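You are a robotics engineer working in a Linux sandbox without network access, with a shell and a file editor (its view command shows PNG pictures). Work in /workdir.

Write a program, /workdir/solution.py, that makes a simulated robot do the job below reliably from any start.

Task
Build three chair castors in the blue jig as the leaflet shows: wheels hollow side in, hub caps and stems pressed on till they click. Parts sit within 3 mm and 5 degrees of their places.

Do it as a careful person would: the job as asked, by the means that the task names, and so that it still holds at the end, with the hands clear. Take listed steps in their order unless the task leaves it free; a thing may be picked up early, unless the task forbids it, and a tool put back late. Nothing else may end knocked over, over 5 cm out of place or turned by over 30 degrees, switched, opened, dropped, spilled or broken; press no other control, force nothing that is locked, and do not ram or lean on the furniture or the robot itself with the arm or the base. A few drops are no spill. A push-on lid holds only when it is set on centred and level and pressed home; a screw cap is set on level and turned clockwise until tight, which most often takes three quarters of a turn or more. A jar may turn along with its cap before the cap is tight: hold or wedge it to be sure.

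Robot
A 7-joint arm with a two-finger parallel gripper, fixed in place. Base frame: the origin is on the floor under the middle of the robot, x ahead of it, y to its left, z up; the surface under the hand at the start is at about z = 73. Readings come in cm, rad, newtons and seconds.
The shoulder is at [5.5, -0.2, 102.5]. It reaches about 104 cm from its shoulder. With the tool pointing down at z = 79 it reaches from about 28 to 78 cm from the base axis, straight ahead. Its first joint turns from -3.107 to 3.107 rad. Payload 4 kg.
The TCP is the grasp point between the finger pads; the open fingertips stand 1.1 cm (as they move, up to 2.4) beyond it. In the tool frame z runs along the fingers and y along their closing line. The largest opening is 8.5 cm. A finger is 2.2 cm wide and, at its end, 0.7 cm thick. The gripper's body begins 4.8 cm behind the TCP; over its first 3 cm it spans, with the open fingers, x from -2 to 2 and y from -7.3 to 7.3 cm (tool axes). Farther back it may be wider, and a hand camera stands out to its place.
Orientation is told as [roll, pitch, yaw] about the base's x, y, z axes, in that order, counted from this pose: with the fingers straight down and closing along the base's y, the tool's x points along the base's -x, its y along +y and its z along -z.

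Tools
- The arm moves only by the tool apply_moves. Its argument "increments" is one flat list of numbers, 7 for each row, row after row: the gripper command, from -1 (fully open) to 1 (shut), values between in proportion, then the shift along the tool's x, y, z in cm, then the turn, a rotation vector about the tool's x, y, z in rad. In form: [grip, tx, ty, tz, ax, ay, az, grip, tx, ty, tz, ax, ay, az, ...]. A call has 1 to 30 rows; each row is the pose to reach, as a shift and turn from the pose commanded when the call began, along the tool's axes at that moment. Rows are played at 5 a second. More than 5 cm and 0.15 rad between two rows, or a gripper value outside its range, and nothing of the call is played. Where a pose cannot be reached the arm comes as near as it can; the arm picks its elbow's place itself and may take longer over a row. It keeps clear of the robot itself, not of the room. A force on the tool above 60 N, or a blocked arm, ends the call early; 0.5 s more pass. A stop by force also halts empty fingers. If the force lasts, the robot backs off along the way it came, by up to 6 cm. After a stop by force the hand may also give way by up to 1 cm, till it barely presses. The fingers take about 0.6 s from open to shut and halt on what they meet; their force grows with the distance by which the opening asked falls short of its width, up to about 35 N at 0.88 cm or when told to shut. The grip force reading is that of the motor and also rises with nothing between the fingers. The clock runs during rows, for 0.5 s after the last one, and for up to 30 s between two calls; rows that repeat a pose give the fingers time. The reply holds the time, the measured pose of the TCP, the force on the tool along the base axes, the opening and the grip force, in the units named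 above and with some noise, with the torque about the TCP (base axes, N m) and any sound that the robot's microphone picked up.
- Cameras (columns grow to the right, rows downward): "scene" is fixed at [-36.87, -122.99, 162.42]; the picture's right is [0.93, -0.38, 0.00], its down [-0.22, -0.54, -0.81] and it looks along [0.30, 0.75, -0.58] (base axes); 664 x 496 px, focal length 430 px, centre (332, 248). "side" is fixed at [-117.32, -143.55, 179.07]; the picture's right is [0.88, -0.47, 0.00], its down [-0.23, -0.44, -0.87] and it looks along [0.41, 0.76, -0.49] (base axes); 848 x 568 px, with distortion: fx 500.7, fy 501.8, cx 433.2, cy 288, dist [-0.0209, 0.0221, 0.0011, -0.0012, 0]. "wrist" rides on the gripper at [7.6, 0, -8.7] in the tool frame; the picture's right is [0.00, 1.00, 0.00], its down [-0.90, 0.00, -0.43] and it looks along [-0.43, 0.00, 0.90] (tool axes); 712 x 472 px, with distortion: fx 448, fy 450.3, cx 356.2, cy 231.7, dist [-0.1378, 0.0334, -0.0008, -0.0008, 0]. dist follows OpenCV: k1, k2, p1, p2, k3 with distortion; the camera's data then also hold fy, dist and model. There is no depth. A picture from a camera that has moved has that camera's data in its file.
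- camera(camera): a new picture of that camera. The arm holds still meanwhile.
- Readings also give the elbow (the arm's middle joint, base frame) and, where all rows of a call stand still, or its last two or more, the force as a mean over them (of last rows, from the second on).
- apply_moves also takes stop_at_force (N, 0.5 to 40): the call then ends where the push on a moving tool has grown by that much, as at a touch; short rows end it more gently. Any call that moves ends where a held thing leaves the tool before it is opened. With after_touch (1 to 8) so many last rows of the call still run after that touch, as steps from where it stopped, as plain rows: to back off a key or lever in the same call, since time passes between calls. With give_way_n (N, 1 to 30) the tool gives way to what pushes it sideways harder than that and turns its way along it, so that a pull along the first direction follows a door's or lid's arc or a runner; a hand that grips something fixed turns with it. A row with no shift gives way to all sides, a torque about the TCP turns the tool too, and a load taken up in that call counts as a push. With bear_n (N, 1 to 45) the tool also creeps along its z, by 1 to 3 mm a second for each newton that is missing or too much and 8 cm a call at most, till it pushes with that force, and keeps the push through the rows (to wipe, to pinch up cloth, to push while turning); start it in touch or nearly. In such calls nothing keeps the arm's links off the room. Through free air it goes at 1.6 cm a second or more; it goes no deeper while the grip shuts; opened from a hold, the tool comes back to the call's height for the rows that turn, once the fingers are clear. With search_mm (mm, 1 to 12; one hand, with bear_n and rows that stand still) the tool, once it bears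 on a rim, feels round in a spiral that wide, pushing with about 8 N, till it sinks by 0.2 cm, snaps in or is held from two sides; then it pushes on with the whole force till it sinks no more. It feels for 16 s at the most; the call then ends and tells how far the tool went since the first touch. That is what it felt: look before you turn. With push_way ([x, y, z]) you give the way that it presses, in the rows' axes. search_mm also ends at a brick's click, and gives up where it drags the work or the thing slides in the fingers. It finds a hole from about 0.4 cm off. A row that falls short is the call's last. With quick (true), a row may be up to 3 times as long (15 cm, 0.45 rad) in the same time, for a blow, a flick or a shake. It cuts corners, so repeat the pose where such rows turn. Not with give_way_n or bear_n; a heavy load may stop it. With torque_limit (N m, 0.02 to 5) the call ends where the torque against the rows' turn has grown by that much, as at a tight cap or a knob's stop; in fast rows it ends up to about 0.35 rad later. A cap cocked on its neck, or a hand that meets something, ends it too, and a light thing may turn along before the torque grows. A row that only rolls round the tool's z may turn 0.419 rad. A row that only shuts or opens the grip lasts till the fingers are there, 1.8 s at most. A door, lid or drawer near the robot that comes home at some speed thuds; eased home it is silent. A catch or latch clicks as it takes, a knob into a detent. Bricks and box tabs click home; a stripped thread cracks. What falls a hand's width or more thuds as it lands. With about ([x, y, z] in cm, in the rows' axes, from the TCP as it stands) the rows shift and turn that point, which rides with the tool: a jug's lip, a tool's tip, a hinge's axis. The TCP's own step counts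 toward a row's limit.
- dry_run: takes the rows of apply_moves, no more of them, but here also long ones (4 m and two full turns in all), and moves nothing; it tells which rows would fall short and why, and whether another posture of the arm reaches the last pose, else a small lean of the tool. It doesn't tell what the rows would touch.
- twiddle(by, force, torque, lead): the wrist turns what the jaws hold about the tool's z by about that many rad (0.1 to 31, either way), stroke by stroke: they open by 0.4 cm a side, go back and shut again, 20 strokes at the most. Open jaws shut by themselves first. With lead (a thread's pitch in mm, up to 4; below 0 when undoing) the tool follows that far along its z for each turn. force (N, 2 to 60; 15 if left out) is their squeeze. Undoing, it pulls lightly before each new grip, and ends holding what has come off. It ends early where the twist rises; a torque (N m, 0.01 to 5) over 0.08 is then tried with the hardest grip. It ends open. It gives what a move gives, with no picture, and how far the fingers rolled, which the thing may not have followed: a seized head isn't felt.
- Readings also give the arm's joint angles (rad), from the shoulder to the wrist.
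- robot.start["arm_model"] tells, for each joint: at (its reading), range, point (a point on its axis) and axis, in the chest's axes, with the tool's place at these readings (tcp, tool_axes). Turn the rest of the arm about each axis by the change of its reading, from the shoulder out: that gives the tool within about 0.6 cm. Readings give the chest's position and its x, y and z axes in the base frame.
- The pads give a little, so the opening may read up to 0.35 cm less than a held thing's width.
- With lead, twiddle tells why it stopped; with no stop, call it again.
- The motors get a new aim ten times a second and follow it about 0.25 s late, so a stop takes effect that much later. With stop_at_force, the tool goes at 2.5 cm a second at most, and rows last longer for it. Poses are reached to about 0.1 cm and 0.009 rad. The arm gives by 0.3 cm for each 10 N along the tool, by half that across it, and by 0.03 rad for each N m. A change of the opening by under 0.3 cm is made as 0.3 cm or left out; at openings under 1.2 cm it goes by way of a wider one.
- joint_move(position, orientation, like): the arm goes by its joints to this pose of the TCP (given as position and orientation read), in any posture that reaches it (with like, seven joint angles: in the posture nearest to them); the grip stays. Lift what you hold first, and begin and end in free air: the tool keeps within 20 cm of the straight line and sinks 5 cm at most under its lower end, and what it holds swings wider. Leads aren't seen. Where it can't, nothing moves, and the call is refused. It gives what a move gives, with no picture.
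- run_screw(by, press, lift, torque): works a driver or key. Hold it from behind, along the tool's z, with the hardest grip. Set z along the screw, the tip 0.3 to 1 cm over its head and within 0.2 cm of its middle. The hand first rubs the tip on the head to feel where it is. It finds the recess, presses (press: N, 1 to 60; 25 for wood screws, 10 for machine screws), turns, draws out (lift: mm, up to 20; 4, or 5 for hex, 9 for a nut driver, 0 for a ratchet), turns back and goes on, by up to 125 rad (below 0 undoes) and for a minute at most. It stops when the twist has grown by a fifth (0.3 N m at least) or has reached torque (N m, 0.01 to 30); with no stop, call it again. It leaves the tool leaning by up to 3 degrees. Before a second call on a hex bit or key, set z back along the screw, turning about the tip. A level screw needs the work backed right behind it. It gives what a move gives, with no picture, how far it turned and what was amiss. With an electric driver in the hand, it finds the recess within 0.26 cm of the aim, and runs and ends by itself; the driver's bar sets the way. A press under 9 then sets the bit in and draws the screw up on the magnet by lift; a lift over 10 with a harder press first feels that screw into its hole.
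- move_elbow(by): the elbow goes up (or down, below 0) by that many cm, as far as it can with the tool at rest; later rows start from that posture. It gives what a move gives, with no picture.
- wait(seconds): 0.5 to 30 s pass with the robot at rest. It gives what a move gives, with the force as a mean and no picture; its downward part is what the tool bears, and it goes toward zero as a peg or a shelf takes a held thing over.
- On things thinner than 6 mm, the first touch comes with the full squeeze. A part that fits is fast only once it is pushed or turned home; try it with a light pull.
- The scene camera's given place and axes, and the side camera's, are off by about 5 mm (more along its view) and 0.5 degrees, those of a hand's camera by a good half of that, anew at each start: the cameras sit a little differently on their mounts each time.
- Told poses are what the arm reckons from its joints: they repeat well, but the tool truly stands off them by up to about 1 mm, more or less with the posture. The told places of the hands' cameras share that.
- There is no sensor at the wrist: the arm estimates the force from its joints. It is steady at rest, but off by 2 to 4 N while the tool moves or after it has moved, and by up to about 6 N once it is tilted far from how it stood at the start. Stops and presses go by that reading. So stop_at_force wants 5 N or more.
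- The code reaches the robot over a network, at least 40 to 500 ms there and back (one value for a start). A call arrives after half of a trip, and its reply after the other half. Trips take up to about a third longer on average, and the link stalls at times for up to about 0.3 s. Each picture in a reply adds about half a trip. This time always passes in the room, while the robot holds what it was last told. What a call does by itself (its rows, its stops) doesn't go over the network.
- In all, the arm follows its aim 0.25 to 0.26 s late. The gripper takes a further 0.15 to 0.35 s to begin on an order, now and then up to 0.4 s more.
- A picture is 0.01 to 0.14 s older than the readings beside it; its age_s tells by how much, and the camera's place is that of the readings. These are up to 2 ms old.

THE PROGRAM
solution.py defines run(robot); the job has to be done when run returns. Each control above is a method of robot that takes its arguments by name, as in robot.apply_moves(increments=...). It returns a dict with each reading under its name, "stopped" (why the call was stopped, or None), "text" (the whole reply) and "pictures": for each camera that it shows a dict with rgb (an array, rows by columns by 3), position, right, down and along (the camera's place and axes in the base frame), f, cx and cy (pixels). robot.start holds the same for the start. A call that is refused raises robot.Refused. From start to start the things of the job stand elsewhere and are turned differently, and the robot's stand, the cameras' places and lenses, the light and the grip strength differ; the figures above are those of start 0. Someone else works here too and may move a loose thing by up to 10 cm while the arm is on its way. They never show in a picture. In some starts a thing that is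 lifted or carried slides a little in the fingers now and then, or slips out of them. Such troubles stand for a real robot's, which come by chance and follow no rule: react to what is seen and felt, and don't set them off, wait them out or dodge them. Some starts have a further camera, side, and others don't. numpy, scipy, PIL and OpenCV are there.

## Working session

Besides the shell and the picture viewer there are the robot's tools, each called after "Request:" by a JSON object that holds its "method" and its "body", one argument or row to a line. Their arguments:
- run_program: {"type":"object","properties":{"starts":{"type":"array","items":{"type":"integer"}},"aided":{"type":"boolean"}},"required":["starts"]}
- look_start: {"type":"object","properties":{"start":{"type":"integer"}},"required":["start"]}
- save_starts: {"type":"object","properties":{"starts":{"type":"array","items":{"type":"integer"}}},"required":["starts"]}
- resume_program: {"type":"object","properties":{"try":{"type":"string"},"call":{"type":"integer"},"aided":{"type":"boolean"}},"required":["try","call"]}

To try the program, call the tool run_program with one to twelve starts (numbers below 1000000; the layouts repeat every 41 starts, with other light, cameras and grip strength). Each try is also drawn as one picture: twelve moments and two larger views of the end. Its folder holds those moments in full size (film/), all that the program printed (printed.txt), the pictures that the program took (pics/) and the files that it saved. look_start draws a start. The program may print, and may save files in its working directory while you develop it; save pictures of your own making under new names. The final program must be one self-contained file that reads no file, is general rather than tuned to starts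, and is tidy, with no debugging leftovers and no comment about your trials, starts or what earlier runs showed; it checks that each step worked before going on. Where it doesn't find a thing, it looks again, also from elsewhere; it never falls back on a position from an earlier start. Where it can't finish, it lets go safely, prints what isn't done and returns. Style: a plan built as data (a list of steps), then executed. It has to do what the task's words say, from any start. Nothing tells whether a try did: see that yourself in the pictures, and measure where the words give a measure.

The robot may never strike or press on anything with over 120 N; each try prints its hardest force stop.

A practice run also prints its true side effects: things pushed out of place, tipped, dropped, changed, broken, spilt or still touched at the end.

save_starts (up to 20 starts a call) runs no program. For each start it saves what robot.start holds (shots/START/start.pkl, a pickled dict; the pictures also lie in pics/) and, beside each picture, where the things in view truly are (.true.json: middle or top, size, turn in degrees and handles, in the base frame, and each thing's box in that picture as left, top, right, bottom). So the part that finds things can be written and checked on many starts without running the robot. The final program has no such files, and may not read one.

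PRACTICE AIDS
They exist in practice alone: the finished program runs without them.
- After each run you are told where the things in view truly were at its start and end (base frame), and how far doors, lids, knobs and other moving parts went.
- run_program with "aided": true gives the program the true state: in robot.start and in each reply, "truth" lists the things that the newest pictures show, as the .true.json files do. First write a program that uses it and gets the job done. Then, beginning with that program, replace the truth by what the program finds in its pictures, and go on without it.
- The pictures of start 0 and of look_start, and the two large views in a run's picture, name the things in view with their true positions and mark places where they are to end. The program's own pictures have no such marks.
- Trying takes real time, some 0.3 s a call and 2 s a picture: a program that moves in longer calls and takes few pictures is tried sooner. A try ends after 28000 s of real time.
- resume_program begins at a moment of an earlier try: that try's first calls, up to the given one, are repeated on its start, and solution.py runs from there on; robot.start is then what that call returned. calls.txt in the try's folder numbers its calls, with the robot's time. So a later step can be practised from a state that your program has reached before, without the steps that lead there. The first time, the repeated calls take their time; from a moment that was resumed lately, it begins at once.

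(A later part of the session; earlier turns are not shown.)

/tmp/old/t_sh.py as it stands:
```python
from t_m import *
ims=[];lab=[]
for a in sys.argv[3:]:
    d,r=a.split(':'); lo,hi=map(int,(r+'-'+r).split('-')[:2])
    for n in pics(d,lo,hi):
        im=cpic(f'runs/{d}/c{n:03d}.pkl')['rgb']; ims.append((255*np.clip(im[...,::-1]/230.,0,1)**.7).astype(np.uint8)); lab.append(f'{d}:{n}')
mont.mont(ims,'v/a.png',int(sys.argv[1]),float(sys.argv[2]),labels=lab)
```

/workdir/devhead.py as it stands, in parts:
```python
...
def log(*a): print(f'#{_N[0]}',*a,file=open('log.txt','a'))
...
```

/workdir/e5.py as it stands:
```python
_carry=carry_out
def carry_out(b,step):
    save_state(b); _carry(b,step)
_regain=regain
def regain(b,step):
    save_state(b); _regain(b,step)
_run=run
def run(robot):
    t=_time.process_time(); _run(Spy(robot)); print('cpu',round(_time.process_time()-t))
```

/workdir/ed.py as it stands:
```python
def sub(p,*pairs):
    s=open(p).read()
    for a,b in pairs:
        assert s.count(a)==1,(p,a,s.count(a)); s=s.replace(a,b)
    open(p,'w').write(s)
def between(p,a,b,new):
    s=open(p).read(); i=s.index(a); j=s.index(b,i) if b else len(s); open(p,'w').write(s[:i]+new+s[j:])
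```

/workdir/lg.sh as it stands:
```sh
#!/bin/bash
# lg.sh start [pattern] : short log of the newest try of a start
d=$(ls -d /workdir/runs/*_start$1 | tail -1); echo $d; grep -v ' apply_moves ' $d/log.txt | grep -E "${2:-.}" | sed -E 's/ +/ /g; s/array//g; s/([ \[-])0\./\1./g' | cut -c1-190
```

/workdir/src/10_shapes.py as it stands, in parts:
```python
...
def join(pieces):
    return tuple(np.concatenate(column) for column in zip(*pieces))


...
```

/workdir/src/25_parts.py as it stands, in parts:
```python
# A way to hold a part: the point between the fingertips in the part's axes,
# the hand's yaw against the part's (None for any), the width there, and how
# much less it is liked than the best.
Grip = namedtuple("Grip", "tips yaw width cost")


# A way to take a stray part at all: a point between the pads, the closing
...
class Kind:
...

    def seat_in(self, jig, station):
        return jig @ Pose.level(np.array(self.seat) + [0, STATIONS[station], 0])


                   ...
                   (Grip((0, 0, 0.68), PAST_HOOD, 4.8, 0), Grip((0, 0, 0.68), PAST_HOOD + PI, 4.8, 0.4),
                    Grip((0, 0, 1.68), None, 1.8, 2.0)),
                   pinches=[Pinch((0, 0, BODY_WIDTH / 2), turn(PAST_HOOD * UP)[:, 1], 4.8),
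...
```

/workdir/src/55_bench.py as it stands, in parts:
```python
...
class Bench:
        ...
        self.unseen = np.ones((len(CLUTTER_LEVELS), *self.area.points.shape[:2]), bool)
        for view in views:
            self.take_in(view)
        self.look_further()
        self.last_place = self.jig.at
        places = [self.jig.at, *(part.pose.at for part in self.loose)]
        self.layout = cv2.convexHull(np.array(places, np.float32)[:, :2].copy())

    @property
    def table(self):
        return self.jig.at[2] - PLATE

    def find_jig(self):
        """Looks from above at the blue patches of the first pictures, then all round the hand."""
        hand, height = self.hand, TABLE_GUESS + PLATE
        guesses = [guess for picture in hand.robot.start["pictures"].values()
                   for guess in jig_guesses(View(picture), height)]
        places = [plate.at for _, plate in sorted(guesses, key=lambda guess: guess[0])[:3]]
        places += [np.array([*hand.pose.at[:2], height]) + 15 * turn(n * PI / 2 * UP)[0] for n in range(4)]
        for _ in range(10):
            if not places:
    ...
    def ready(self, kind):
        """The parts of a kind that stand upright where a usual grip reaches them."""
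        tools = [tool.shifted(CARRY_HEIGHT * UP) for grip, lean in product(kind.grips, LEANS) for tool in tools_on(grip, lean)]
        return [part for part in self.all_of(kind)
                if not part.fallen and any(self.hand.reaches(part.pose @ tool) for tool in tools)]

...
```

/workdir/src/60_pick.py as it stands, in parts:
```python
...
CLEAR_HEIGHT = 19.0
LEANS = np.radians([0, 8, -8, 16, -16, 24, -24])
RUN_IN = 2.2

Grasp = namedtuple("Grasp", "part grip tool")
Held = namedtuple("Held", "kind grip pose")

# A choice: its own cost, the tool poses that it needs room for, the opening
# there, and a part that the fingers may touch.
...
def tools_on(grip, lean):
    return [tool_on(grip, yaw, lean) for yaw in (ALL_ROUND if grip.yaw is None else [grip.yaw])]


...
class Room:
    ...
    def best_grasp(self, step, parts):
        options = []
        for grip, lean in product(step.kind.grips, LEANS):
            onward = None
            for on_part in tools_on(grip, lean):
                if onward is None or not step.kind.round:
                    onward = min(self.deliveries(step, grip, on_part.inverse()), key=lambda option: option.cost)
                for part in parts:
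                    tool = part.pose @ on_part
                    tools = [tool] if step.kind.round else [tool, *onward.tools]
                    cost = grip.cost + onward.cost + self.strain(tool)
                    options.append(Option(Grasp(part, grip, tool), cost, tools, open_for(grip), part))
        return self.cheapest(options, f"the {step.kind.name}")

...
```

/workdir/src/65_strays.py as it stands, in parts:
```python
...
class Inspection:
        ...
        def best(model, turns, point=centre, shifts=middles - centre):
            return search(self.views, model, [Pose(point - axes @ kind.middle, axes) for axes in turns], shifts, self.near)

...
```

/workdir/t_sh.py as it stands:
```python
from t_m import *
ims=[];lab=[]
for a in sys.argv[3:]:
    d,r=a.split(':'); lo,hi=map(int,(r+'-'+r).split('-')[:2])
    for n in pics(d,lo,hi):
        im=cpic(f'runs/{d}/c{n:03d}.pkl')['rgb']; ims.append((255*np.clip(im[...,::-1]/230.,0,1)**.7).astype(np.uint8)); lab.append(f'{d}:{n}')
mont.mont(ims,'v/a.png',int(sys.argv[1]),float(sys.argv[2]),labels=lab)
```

Request:
{"method": "run_program", "body": {
  "starts": [211,212,213,214,215,216,217,218,219,220,221,222]
}}

```text
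start 211: the program ran to its end; ended at 592 s after 323 calls; force stops 0; side effects: none; picture: runs/043_start211/film.png
truly, at the start (base frame, cm): 
truly, at the end (base frame, cm): axle pin middle [58.6, -12.0, 76.7], turned -169.0 degrees; castor wheel middle [58.6, -29.0, 75.1], turned -99.0 degrees; castor wheel middle [58.6, -11.9, 78.0], turned -89.0 degrees; castor body middle [57.1, -29.3, 76.6], turned -90.0 degrees; axle pin middle [58.5, -29.0, 76.7], turned 33.0 degrees; castor wheel middle [58.5, -11.9, 75.1], turned 89.0 degrees; castor wheel middle [58.6, -20.4, 78.0], turned -41.0 degrees; castor body middle [57.1, -12.3, 76.6], turned -89.0 degrees; axle pin middle [58.5, -20.5, 76.7], turned 33.0 degrees; castor wheel middle [58.6, -20.5, 75.1], turned 88.0 degrees; castor wheel middle [58.6, -29.0, 78.0], turned -90.0 degrees; castor body middle [57.1, -20.8, 76.6], turned -90.0 degrees; hub cap middle [58.6, -12.0, 79.5], turned 6.0 degrees; castor stem middle [52.9, -22.4, 76.6], turned -90.0 degrees; hub cap middle [58.5, -20.5, 79.5], turned -162.0 degrees; castor stem middle [52.9, -30.9, 76.6], turned -90.0 degrees
All three castors are built.
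cpu 29

start 212: the program ran to its end; ended at 677 s after 323 calls; force stops 0; side effects: none; picture: runs/043_start212/film.png
truly, at the start (base frame, cm): 
truly, at the end (base frame, cm): axle pin middle [58.6, -20.5, 76.7], turned 55.0 degrees; castor wheel middle [58.6, -20.5, 75.1], turned -1.0 degrees; castor wheel middle [58.5, -11.9, 78.0], turned -69.0 degrees; castor body middle [57.1, -12.3, 76.6], turned -90.0 degrees; axle pin middle [58.5, -12.0, 76.7], turned -33.0 degrees; castor wheel middle [58.5, -29.0, 75.1], turned 126.0 degrees; castor wheel middle [58.6, -20.5, 78.0], turned -36.0 degrees; castor body middle [57.1, -20.8, 76.6], turned -89.0 degrees; axle pin middle [58.5, -29.0, 76.7], turned 26.0 degrees; castor wheel middle [58.6, -11.9, 75.1], turned 117.0 degrees; castor wheel middle [58.5, -29.0, 78.0], turned -84.0 degrees; castor body middle [57.1, -29.3, 76.6], turned -89.0 degrees; hub cap middle [58.6, -20.5, 79.5], turned 73.0 degrees; castor stem middle [52.9, -13.9, 76.6], turned -90.0 degrees; hub cap middle [58.5, -12.0, 79.5], turned -152.0 degrees; castor stem middle [52.9, -31.0, 76.6], turned -89.0 degrees
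All three castors are built.
cpu 32

start 213: the program ran to its end; ended at 843 s after 423 calls; force stops 0; side effects: none; picture: runs/043_start213/film.png
truly, at the start (base frame, cm): 
truly, at the end (base frame, cm): castor wheel middle [48.6, -7.0, 75.1], turned -151.0 degrees; castor wheel middle [48.5, -7.0, 78.0], turned -70.0 degrees; castor body middle [47.1, -7.3, 76.6], turned -90.0 degrees; axle pin middle [48.5, -24.0, 76.7], turned 145.0 degrees; castor wheel middle [48.6, -24.0, 75.1], turned -131.0 degrees; castor wheel middle [48.6, -15.5, 78.0], turned -90.0 degrees; castor body middle [47.1, -15.8, 76.6], turned -90.0 degrees; axle pin middle [48.5, -7.0, 76.7], turned -128.0 degrees; castor wheel middle [48.5, -15.5, 75.1], turned 36.0 degrees; castor wheel middle [48.6, -24.0, 78.0], turned -60.0 degrees; castor body middle [47.1, -24.3, 76.6], turned -90.0 degrees; hub cap middle [48.5, -15.5, 79.5], turned 107.0 degrees; castor stem middle [42.9, -8.8, 76.6], turned -90.0 degrees; hub cap middle [48.5, -24.0, 79.5], turned 43.0 degrees; castor stem middle [42.9, -17.4, 76.6], turned -90.0 degrees; hub cap middle [48.5, -7.0, 79.5], turned 140.0 degrees
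At the axle of castor 1: the axle slipped out.
All three castors are built.
cpu 62

start 214: the program ran to its end; ended at 567 s after 321 calls; force stops 0; side effects: none; picture: runs/043_start214/film.png
truly, at the start (base frame, cm): 
truly, at the end (base frame, cm): axle pin middle [20.9, -47.8, 76.7], turned 11.0 degrees; castor wheel middle [27.0, -41.7, 75.1], turned 28.0 degrees; castor wheel middle [33.0, -35.7, 78.0], turned -100.0 degrees; castor body middle [19.7, -47.0, 76.6], turned -134.0 degrees; axle pin middle [27.0, -41.7, 76.7], turned -122.0 degrees; castor wheel middle [20.9, -47.8, 75.1], turned -136.0 degrees; castor wheel middle [20.9, -47.7, 78.0], turned -126.0 degrees; castor body middle [31.7, -34.9, 76.6], turned -135.0 degrees; axle pin middle [32.9, -35.7, 76.7], turned -70.0 degrees; castor wheel middle [33.0, -35.7, 75.1], turned -2.0 degrees; castor wheel middle [27.0, -41.7, 78.0], turned -146.0 degrees; castor body middle [25.7, -40.9, 76.6], turned -134.0 degrees; hub cap middle [32.9, -35.7, 79.5], turned -75.0 degrees; castor stem middle [21.6, -39.1, 76.6], turned -134.0 degrees; hub cap middle [20.9, -47.8, 79.5], turned 68.0 degrees; castor stem middle [27.6, -33.1, 76.6], turned -135.0 degrees
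All three castors are built.
cpu 34

start 215: the program ran to its end; ended at 679 s after 340 calls; force stops 0; side effects: none; picture: runs/043_start215/film.png
truly, at the start (base frame, cm): 
truly, at the end (base frame, cm): axle pin middle [53.5, -17.0, 76.7], turned 25.0 degrees; castor wheel middle [53.6, -34.0, 75.1], turned 96.0 degrees; castor wheel middle [53.5, -17.0, 78.0], turned -81.0 degrees; castor body middle [52.1, -34.3, 76.6], turned -90.0 degrees; axle pin middle [53.5, -34.0, 76.7], turned -47.0 degrees; castor wheel middle [53.6, -25.5, 75.1], turned 149.0 degrees; castor wheel middle [53.6, -25.5, 78.0], turned -73.0 degrees; castor body middle [52.1, -25.8, 76.6], turned -89.0 degrees; axle pin middle [53.6, -25.5, 76.7], turned 145.0 degrees; castor wheel middle [53.5, -17.0, 75.1], turned 107.0 degrees; castor wheel middle [53.5, -34.0, 78.0], turned -68.0 degrees; castor body middle [52.1, -17.3, 76.6], turned -90.0 degrees; hub cap middle [53.5, -17.0, 79.5], turned -53.0 degrees; castor stem middle [47.9, -27.5, 76.6], turned -90.0 degrees; hub cap middle [53.5, -34.0, 79.5], turned -73.0 degrees; castor stem middle [47.9, -35.9, 76.6], turned -90.0 degrees
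All three castors are built.
cpu 31

start 216: the program ran to its end; ended at 578 s after 320 calls; force stops 0; side effects: none; picture: runs/043_start216/film.png
truly, at the start (base frame, cm): 
truly, at the end (base frame, cm): axle pin middle [48.5, -25.5, 76.7], turned -58.0 degrees; castor wheel middle [48.5, -17.0, 75.1], turned -145.0 degrees; castor wheel middle [48.6, -17.0, 78.0], turned -85.0 degrees; castor body middle [47.1, -34.3, 76.6], turned -89.0 degrees; axle pin middle [48.5, -34.0, 76.7], turned -18.0 degrees; castor wheel middle [48.6, -25.5, 75.1], turned -95.0 degrees; castor wheel middle [48.5, -34.0, 78.0], turned -75.0 degrees; castor body middle [47.1, -25.8, 76.6], turned -90.0 degrees; axle pin middle [48.5, -17.0, 76.7], turned -18.0 degrees; castor wheel middle [48.5, -34.0, 75.1], turned 17.0 degrees; castor wheel middle [48.6, -25.5, 78.0], turned -90.0 degrees; castor body middle [47.1, -17.3, 76.6], turned -90.0 degrees; hub cap middle [48.5, -25.5, 79.5], turned -23.0 degrees; castor stem middle [42.9, -27.4, 76.6], turned -90.0 degrees; hub cap middle [48.5, -17.0, 79.5], turned 84.0 degrees; castor stem middle [42.9, -35.9, 76.6], turned -89.0 degrees
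All three castors are built.
cpu 32

start 217: the program ran to its end; ended at 1199 s after 524 calls; force stops 0; side effects: caddy sleeve0 tipped; caddy sleeve0 was pushed out of place; picture: runs/043_start217/film.png
truly, at the start (base frame, cm): 
truly, at the end (base frame, cm): axle pin middle [31.5, -58.4, 76.7], turned -82.0 degrees; castor wheel middle [31.5, -58.4, 75.1], turned -116.0 degrees; castor wheel middle [37.5, -52.4, 78.0], turned -121.0 degrees; castor body middle [30.3, -57.6, 76.6], turned -135.0 degrees; axle pin middle [43.5, -46.3, 76.7], turned 113.0 degrees; castor wheel middle [43.5, -46.3, 75.1], turned -52.0 degrees; castor wheel middle [31.5, -58.3, 78.0], turned -135.0 degrees; castor body middle [36.3, -51.6, 76.6], turned -135.0 degrees; axle pin middle [37.5, -52.4, 76.7], turned 145.0 degrees; castor wheel middle [37.5, -52.4, 75.1], turned 82.0 degrees; castor wheel middle [43.6, -46.3, 78.0], turned 85.0 degrees; castor body middle [42.3, -45.5, 76.6], turned -135.0 degrees; hub cap middle [43.5, -46.3, 79.5], turned 101.0 degrees; castor stem middle [26.2, -55.8, 76.6], turned -135.0 degrees; hub cap middle [31.5, -58.4, 79.5], turned 166.0 degrees; castor stem middle [32.2, -49.7, 76.6], turned -135.0 degrees
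At the body of castor 3: the body slipped out.
At the body of castor 3: the fingers did not close on the body.
At the body of castor 3: the fingers did not close on the body.
At the body of castor 3: the fingers did not close on the body.
At the body of castor 3: the fingers did not close on the body.
At the body of castor 3: the fingers did not close on the body.
At the body of castor 3: the fingers did not close on the body.
All three castors are built.
cpu 136

start 218: the program ran to its end; ended at 572 s after 328 calls; force stops 0; side effects: none; picture: runs/043_start218/film.png
truly, at the start (base frame, cm): 
truly, at the end (base frame, cm): axle pin middle [36.5, -46.3, 76.7], turned 54.0 degrees; castor wheel middle [30.5, -52.4, 75.1], turned 116.0 degrees; castor wheel middle [36.5, -46.3, 78.0], turned -128.0 degrees; castor body middle [29.2, -51.6, 76.6], turned -135.0 degrees; axle pin middle [30.5, -52.3, 76.7], turned 33.0 degrees; castor wheel middle [36.5, -46.3, 75.1], turned -136.0 degrees; castor wheel middle [30.5, -52.3, 78.0], turned -136.0 degrees; castor body middle [35.3, -45.5, 76.6], turned -135.0 degrees; axle pin middle [24.4, -58.4, 76.7], turned -148.0 degrees; castor wheel middle [24.5, -58.4, 75.1], turned -90.0 degrees; castor wheel middle [24.5, -58.4, 78.0], turned -90.0 degrees; castor body middle [23.2, -57.6, 76.6], turned -135.0 degrees; hub cap middle [30.5, -52.3, 79.5], turned 133.0 degrees; castor stem middle [25.2, -49.7, 76.6], turned -135.0 degrees; hub cap middle [24.4, -58.4, 79.5], turned 86.0 degrees; castor stem middle [31.2, -43.7, 76.6], turned -135.0 degrees
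All three castors are built.
cpu 31

start 219: the program ran to its end; ended at 621 s after 330 calls; force stops 0; side effects: none; picture: runs/043_start219/film.png
truly, at the start (base frame, cm): 
truly, at the end (base frame, cm): axle pin middle [20.9, -54.8, 76.7], turned -169.0 degrees; castor wheel middle [32.9, -42.8, 75.1], turned -146.0 degrees; castor wheel middle [33.0, -42.8, 78.0], turned -45.0 degrees; castor body middle [25.7, -48.0, 76.6], turned -135.0 degrees; axle pin middle [26.9, -48.8, 76.7], turned 169.0 degrees; castor wheel middle [26.9, -48.8, 75.1], turned -82.0 degrees; castor wheel middle [20.9, -54.8, 78.0], turned -24.0 degrees; castor body middle [19.7, -54.1, 76.6], turned -135.0 degrees; axle pin middle [32.9, -42.8, 76.7], turned 33.0 degrees; castor wheel middle [20.9, -54.9, 75.1], turned -166.0 degrees; castor wheel middle [27.0, -48.8, 78.0], turned -65.0 degrees; castor body middle [31.7, -42.0, 76.6], turned -135.0 degrees; hub cap middle [26.9, -48.8, 79.5], turned 95.0 degrees; castor stem middle [15.6, -52.2, 76.6], turned -135.0 degrees; hub cap middle [20.9, -54.8, 79.5], turned 113.0 degrees; castor stem middle [21.6, -46.1, 76.6], turned -135.0 degrees
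At the body of castor 3: the body is no longer between the fingers.
All three castors are built.
cpu 38

start 220: the program ran to its end; ended at 620 s after 339 calls; force stops 0; side effects: none; picture: runs/043_start220/film.png
truly, at the start (base frame, cm): 
truly, at the end (base frame, cm): axle pin middle [48.5, -15.5, 76.7], turned 32.0 degrees; castor wheel middle [48.5, -15.5, 75.1], turned -103.0 degrees; castor wheel middle [48.5, -6.9, 78.0], turned 34.0 degrees; castor body middle [47.1, -15.8, 76.6], turned -90.0 degrees; axle pin middle [48.5, -7.0, 76.7], turned -40.0 degrees; castor wheel middle [48.5, -24.0, 75.1], turned 128.0 degrees; castor wheel middle [48.6, -15.5, 78.0], turned -105.0 degrees; castor body middle [47.1, -24.3, 76.6], turned -90.0 degrees; axle pin middle [48.5, -24.0, 76.7], turned 122.0 degrees; castor wheel middle [48.5, -7.0, 75.1], turned -110.0 degrees; castor wheel middle [48.5, -24.0, 78.0], turned -90.0 degrees; castor body middle [47.1, -7.3, 76.6], turned -90.0 degrees; hub cap middle [48.5, -7.0, 79.5], turned 98.0 degrees; castor stem middle [42.9, -8.9, 76.6], turned -90.0 degrees; hub cap middle [48.5, -15.5, 79.5], turned 3.0 degrees; castor stem middle [42.9, -25.9, 76.6], turned -90.0 degrees
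All three castors are built.
cpu 33

start 221: the program ran to its end; ended at 613 s after 301 calls; force stops 0; side effects: none; picture: runs/043_start221/film.png
truly, at the start (base frame, cm): 
truly, at the end (base frame, cm): axle pin middle [58.5, -20.5, 76.7], turned 86.0 degrees; castor wheel middle [58.5, -20.5, 75.1], turned -58.0 degrees; castor wheel middle [58.6, -11.9, 78.0], turned -52.0 degrees; castor body middle [57.1, -29.3, 76.6], turned -90.0 degrees; axle pin middle [58.6, -12.0, 76.7], turned -33.0 degrees; castor wheel middle [58.6, -28.9, 75.1], turned -86.0 degrees; castor wheel middle [58.5, -20.5, 78.0], turned -42.0 degrees; castor body middle [57.1, -12.3, 76.6], turned -90.0 degrees; axle pin middle [58.6, -29.0, 76.7], turned 147.0 degrees; castor wheel middle [58.6, -11.9, 75.1], turned 86.0 degrees; castor wheel middle [58.6, -28.9, 78.0], turned -63.0 degrees; castor body middle [57.1, -20.8, 76.6], turned -90.0 degrees; hub cap middle [58.5, -20.5, 79.5], turned -29.0 degrees; castor stem middle [52.9, -22.4, 76.6], turned -90.0 degrees; hub cap middle [58.6, -29.0, 79.5], turned -34.0 degrees; castor stem middle [52.9, -13.9, 76.6], turned -90.0 degrees
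All three castors are built.
cpu 29

start 222: the program ran to its end; ended at 648 s after 332 calls; force stops 0; side effects: none; picture: runs/043_start222/film.png
truly, at the start (base frame, cm): 
truly, at the end (base frame, cm): axle pin middle [48.6, -25.5, 76.7], turned -168.0 degrees; castor wheel middle [48.6, -25.5, 75.1], turned -138.0 degrees; castor wheel middle [48.5, -25.4, 78.0], turned -26.0 degrees; castor body middle [47.1, -34.3, 76.6], turned -90.0 degrees; axle pin middle [48.6, -34.0, 76.7], turned -79.0 degrees; castor wheel middle [48.6, -34.0, 75.1], turned 20.0 degrees; castor wheel middle [48.5, -17.0, 78.0], turned -45.0 degrees; castor body middle [47.1, -25.8, 76.6], turned -90.0 degrees; axle pin middle [48.5, -17.0, 76.7], turned 81.0 degrees; castor wheel middle [48.5, -16.9, 75.1], turned 153.0 degrees; castor wheel middle [48.6, -34.0, 78.0], turned -75.0 degrees; castor body middle [47.1, -17.3, 76.6], turned -90.0 degrees; hub cap middle [48.5, -17.0, 79.5], turned -71.0 degrees; castor stem middle [42.9, -18.9, 76.6], turned -90.0 degrees; hub cap middle [48.6, -25.4, 79.5], turned 14.0 degrees; castor stem middle [42.9, -27.4, 76.6], turned -90.0 degrees
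All three castors are built.
cpu 32
```

```bash
cd /workdir; ./lg.sh 217 | grep -v -e move_elbow -e 'TEXT out of' | awk -F'[# ]' '($2>=160 && $2<385)' | cut -c1-150 | head -80; cat runs/043_start217/printed.txt | tail -3
```

```text
#173 examine body [ 11.591 -22.689 -.2 ] 3
#173 found body (([ 10.896, -22.7 , -.16 ]), 0, np.float64(0.0), .72)
#173 cheapest the body 3.52
#175 above body of castor 3 1.8 24 (([-.003, -.093, . ]), .67)
#175 cheapest the body 3.52
#177 down [-.019 -.074 . ] .59 .72 [.025 .077 .088]
#178 shut .0 [-.105 .021 .144]
#179 MISHAP the fingers did not close on the body
#194 examine body [ 11.499 -22.67 -.2 ] 3
#194 found body (([ 11.059, -23.025, -.16 ]), 0, np.float64(0.0), .72)
#194 cheapest the body 4.13
#199 down [-.004 -.002 .09 ] .76 .73 [ .037 -.1 .082]
#200 shut .0 [ .066 .067 -.041]
#201 MISHAP the fingers did not close on the body
#216 examine body [ 15.276 -22.63 -.2 ] 3
#216 found body (([ 12.7 , -22.191, -.16 ]), 0, np.float64(0.0), .77)
#216 cheapest the body 4.01
#219 above body of castor 3 1.8 24 (([.024, .008, . ]), .61)
#219 cheapest the body 3.56
#221 down [-.012 .001 . ] .56 .88 [-.038 .017 .063]
#222 shut .0 [ .008 -.012 .069]
#223 MISHAP the fingers did not close on the body
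#239 examine body [ 12.195 -23.218 -.2 ] 3
#239 found body (([ 12.91 , -23.693, -.16 ]), 0, np.float64(0.0), .69)
#239 cheapest the body 3.65
#241 above body of castor 3 1.8 24 (([-.019, .024, . ]), .57)
#241 cheapest the body 3.64
#243 down [ .015 -.071 . ] .51 .88 [-.048 -.046 .079]
#244 shut .0 [ .005 -.047 .093]
#245 MISHAP the fingers did not close on the body
#261 examine body [ 17.751 -17.29 -.2 ] 0
#268 examine body [ 15.525 -24.605 -.2 ] 3
#268 found body (([ 13.569, -23.747, -.16 ]), 0, np.float64(0.0), .74)
#268 cheapest the body 5.54
#271 above body of castor 3 1.8 24 (([.018, .037, . ]), .54)
#271 cheapest the body 5.54
#273 down [-.02 -.056 . ] .51 .88 [ .039 -.002 .042]
#274 shut .0 [.013 .084 .048]
#275 MISHAP the fingers did not close on the body
#291 examine body [ 17.703 -17.255 -.2 ] 0
#298 examine body [ 16.068 -24.751 -.2 ] 3
#298 found body (([ 14.02 , -24.193, -.16 ]), 0, np.float64(0.0), .74)
#298 cheapest the body 6.0
#301 above body of castor 3 1.8 24 (([.023, .01 , . ]), .59)
#301 cheapest the body 5.7
#303 down [-.018 .031 . ] .49 .88 [.035 .003 .077]
#304 shut .0 [-.083 .033 .049]
#305 MISHAP the fingers did not close on the body
#321 examine body [ 15.616 -24.223 -.2 ] 2
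#321 found body (([ 15.066, -23.123, -.108]), 180, np.float64(0.03), .66)
#321 cheapest the fallen body 10.46
#321 turn 4.8 30 .01
#325 down [ .049 -.047 .066] .5 1.0 [-.034 -.055 .041]
#326 shut 4.67 [ .012 -.081 -.017]
#327 cheapest a free place 8.97
#327 aside [ -8.984 -29.045 1.222] 30 180
#347 examine body [ -8.927 -31.012 -.2 ] 3
#347 found body (([ -9.044, -29.768, -.16 ]), 0, np.float64(0.0), .78)
#347 cheapest the body .99
#350 above body of castor 3 4.8 0 (([ .015, -.012, . ]), .69)
#350 cheapest the body .99
#352 down [-.019 -.007 . ] .55 .98 [-.016 .019 .043]
#353 shut 4.64 [-.019 .016 .043]
#353 cheapest the seat .3
#355 held [-.006 .001 -.011] [-.001 -.002 .006] .64 | [-.001 .004 -.001] [ .006 -.03 .004] .73 |
#355 jig [-.056 .022 .013] .89 .29
#356 enter 0 False [-.005 -.033 -.712] [1.5 .4 .7]
#357 lower [.035 .047 .718] [1.6 .5 .1]
#359 cheapest the body .08
#361 block -.01 [ .6 -1. 5.2]
#363 after [-.051 -.026 .207] [ .009 .024 -.005] .62 .94
#363 cheapest the upper wheel .02
#365 above upper wheel of castor 1 5.5 0 (([.025, .122, . ]), .69)
#365 cheapest the upper wheel .02
#367 down [-.044 -.017 . ] .52 1.0 [-.014 -.058 .041]
#368 shut 5.32 [-.047 -.012 .042]
#368 cheapest the seat .06
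#370 held [ .04 .006 -.017] [-. -.002 -. ] .56 | [ .035 .007 -.01 ] [-.001 -.008 -. ] .54 |
#370 jig [-.001 .011 .003] .83 .34
#371 enter 0 False [ .05 .061 -.736] [1.7 .1 .7]
At the body of castor 3: the fingers did not close on the body.
All three castors are built.
cpu 136
```

```bash
cd /workdir; python t_sh.py 4 0.45 043_start217:152-179 043_start217:197-199 043_start217:212-221
```

```text
(no output)
```

View /workdir/v/a.png

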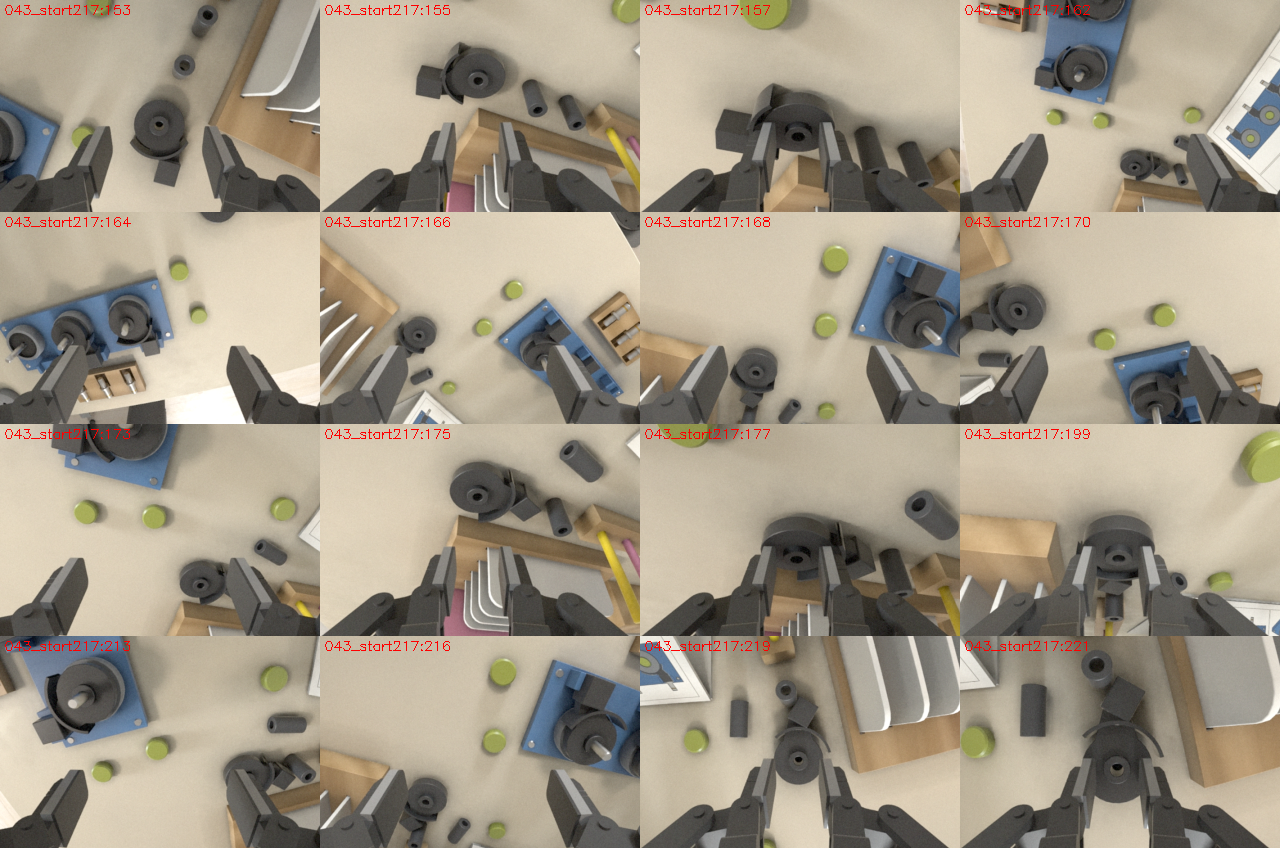

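```bash
cd /workdir; cat > t_q.py <<'E'
import glob,re,collections
C=collections.defaultdict(list)
for f in sorted(glob.glob('runs/0[2-4]*/log.txt')):
    L=[l for l in open(f) if ' apply_moves ' not in l and 'move_elbow' not in l and 'TEXT' not in l]; last=None
    for i,l in enumerate(L):
        m=re.match(r'#(\d+) above (.*?) of castor \d ([\d.]+) (\d+) ',l)
        if m: last=(m.group(2),float(m.group(3)),int(m.group(4)))
        if ' shut ' in l and last:
            nxt=' '.join(L[i+1:i+4]); bad='close' if 'did not close' in nxt else 'slip' if 'slipped' in nxt else 'ok'
            C[last].append((bad,f[5:-8],l.split()[0],l.split()[2])); last=None
for k in sorted(C):
    c=collections.Counter(x[0] for x in C[k]); print(k,dict(c),[x[1:] for x in C[k]][:14] if k[1]==1.8 else '')
E
python t_q.py | cut -c1-600;  ./lg.sh 217 | grep -v -e move_elbow -e 'TEXT out of' | awk -F'[# ]' '($2>=150 && $2<162)' | cut -c1-150
```

```text
('axle', 0.8, 0) {'ok': 245, 'slip': 8} 
('axle', 0.8, 8) {'ok': 65, 'slip': 2} 
('axle', 0.8, 16) {'ok': 48, 'slip': 1} 
('axle', 0.8, 24) {'ok': 8} 
('body', 1.8, 0) {'ok': 17} [('022_start10', '#703', '1.79'), ('023_start10', '#164', '1.73'), ('023_start17', '#202', '1.7'), ('024_start41', '#148', '1.8'), ('028_start10', '#416', '1.73'), ('031_start10', '#464', '1.73'), ('031_start58', '#304', '1.79'), ('032_start82', '#309', '1.79'), ('034_start123', '#143', '1.8'), ('034_start133', '#215', '2.12'), ('040_start140', '#149', '1.73'), ('040_start164', '#155', '1.8'), ('041_start174', '#179', '1.8'), ('042_start181', '#218', '1.8')]
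('body', 1.8, 8) {'ok': 1} [('024_start43', '#156', '1.81')]
('body', 1.8, 16) {'ok': 1, 'slip': 1} [('042_start176', '#171', '1.68'), ('043_start217', '#158', '1.68')]
('body', 1.8, 24) {'close': 5} [('043_start217', '#178', '0.0'), ('043_start217', '#222', '0.0'), ('043_start217', '#244', '0.0'), ('043_start217', '#274', '0.0'), ('043_start217', '#304', '0.0')]
('body', 4.8, 0) {'ok': 232, 'slip': 7} 
('body', 4.8, 8) {'ok': 47, 'slip': 3} 
('body', 4.8, 16) {'ok': 43, 'slip': 1} 
('body', 4.8, 24) {'ok': 14} 
('hub cap', 2.4, 0) {'ok': 274, 'slip': 4} 
('hub cap', 2.4, 8) {'ok': 41, 'slip': 1} 
('hub cap', 2.4, 16) {'ok': 20} 
('hub cap', 2.4, 24) {'ok': 18, 'slip': 1, 'close': 1} 
('lower wheel', 5.5, 0) {'ok': 303, 'slip': 4} 
('lower wheel', 5.5, 8) {'ok': 48} 
('lower wheel', 5.5, 16) {'ok': 3} 
('lower wheel', 5.5, 24) {'ok': 1} 
('stem', 1.1, 0) {'ok': 331, 'close': 2} 
('upper wheel', 5.5, 0) {'ok': 306, 'slip': 5} 
('upper wheel', 5.5, 8) {'ok': 35} 
('upper wheel', 5.5, 16) {'ok': 5} 
#151 after [-.018 -.057 .181] [ .011 .023 -.02 ] .71 .93
#151 cheapest the body 3.38
#153 above body of castor 3 4.8 24 (([.023, .022, . ]), .63)
#153 cheapest the body 3.23
#155 above body of castor 3 1.8 16 (([-.006, -.063, . ]), .68)
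#155 cheapest the body 3.23
#157 down [ .01 -.015 . ] .65 .74 [-.027 .006 .009]
#158 shut 1.68 [.001 .05 .01 ]
#158 cheapest the seat .57
#159 MISHAP the body slipped out
```

```bash
cd /workdir; cat > p_.py <<'E'
from ed import *
sub('src/25_parts.py',
('''# A way to hold a part: the point between the fingertips in the part's axes,
# the hand's yaw against the part's (None for any), the width there, and how
# much less it is liked than the best.
Grip = namedtuple("Grip", "tips yaw width cost")

''','''LEANS = np.radians([0, 8, -8, 16, -16, 24, -24])

# A way to hold a part: the point between the fingertips in the part's axes,
# the hand's yaw against the part's (None for any), the width there, how much
# less it is liked than the best, and the hand's leans at which it is firm.
Grip = namedtuple("Grip", "tips yaw width cost leans", defaults=[0, LEANS])
'''),
("Grip((0, 0, 1.68), None, 1.8, 2.0)","Grip((0, 0, 1.68), None, 1.8, 2.0, LEANS[:3])"),
('''    def seat_in(self, jig, station):''','''    @property
    def holds(self):
        return [(grip, lean) for grip in self.grips for lean in grip.leans]

    def seat_in(self, jig, station):'''))
sub('src/55_bench.py',("for grip, lean in product(kind.grips, LEANS) for tool in tools_on(grip, lean)]","for hold in kind.holds for tool in tools_on(*hold)]"))
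sub('src/60_pick.py',("LEANS = np.radians([0, 8, -8, 16, -16, 24, -24])\n",""),("for grip, lean in product(step.kind.grips, LEANS):","for grip, lean in step.kind.holds:"))
E
python p_.py; python build.py devhead.py e5.py; ./lg.sh 213 | grep -v -e move_elbow -e 'TEXT out of' | awk -F'[# ]' '($2>=28 && $2<135)' | cut -c1-150 | head -50
```

```text
2172 lines
#29 above axle of castor 1 .8 0 (([.006, .003, . ]), .86)
#29 cheapest the axle .83
#31 above axle of castor 1 .8 8 (([ .039, -.005, . ]), .84)
#31 cheapest the axle .83
#33 down [.006 .014 . ] .79 1.0 [ .016 .031 -.042]
#34 shut .8 [ .002 -.023 -.043]
#34 cheapest the seat .21
#35 MISHAP the axle slipped out
#50 examine axle [ 6.957 -12.617 -.2 ] 3
#50 found axle (([ 6.948, -12.843, .05 ]), 99, np.float64(-.0), .65)
#50 cheapest the axle 1.44
#54 above axle of castor 1 .8 24 (([-.015, -.063, . ]), .85)
#54 cheapest the axle 1.08
#56 above axle of castor 1 .8 0 (([.027, .052, . ]), .93)
#56 cheapest the axle 1.17
#58 down [ . -.001 . ] .85 .98 [ .014 .02 -.072]
#59 shut .8 [-.01 .015 -.072]
#59 cheapest the seat .0
#61 held [-.005 .001 .007] [ . -.005 . ] .88 | [-.002 .001 -.001] [ . -.009 . ] .91 |
#61 jig [-.039 -.027 .011] .9 .52
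#62 enter 0 False [ .062 -.033 -.471] [-.7 -2.6 .8]
#63 lower [ .012 -.013 .029] [-1.1 -1.8 6.3]
#66 after [-.078 -.012 -.032] [ .001 -.002 -. ] .91 .86
#66 cheapest the axle 1.98
#69 above axle of castor 2 .8 16 (([.007, .004, . ]), .75)
#69 cheapest the axle 1.98
#71 down [.027 .011 . ] .81 1.0 [ .022 .001 -.075]
#72 shut .8 [-.022 .013 -.069]
#72 cheapest the seat .42
#75 held [-.004 .003 .012] [ . -.005 -. ] .82 | [ .007 .002 -.002] [-. -.01 -. ] .82 |
#75 jig [-.058 -.021 .022] .89 .68
#76 enter 0 False [ .08 -.021 -.464] [-.7 -2.2 -.2]
#77 lower [ .04 -.001 .016] [-1. -1.1 5.3]
#80 after [-.096 .036 -.045] [ . -. -.] .96 .84
#80 cheapest the fallen axle 4.66
#80 turn .8 0 .0
#84 down [-.016 -.042 -.005] .62 1.0 [-.026 .051 .005]
#85 shut .8 [-.094 .092 -.098]
#86 cheapest a free place 4.8
#86 aside [ 11.005 -10.426 1.286] 1 97
#93 after [-.089 .019 -.016] [-. -.002 . ] .98 .86
#94 after [. . .] [ . . -.] .0 .0
#96 after [-.019 .044 -.028] [-.001 .001 . ] .91 .86
#112 examine axle [ 10.915 -14.747 -.2 ] 3
#112 found axle (([ 10.935, -14.945, .013]), 99, np.float64(-.02), .68)
#112 cheapest the fallen axle 2.07
#112 turn .8 55 .0
#116 down [ .017 -.136 -.026] .72 1.0 [-.105 -.035 -.016]
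#117 shut .8 [ .042 -.11 .089]
#118 cheapest a free place 1.32
```

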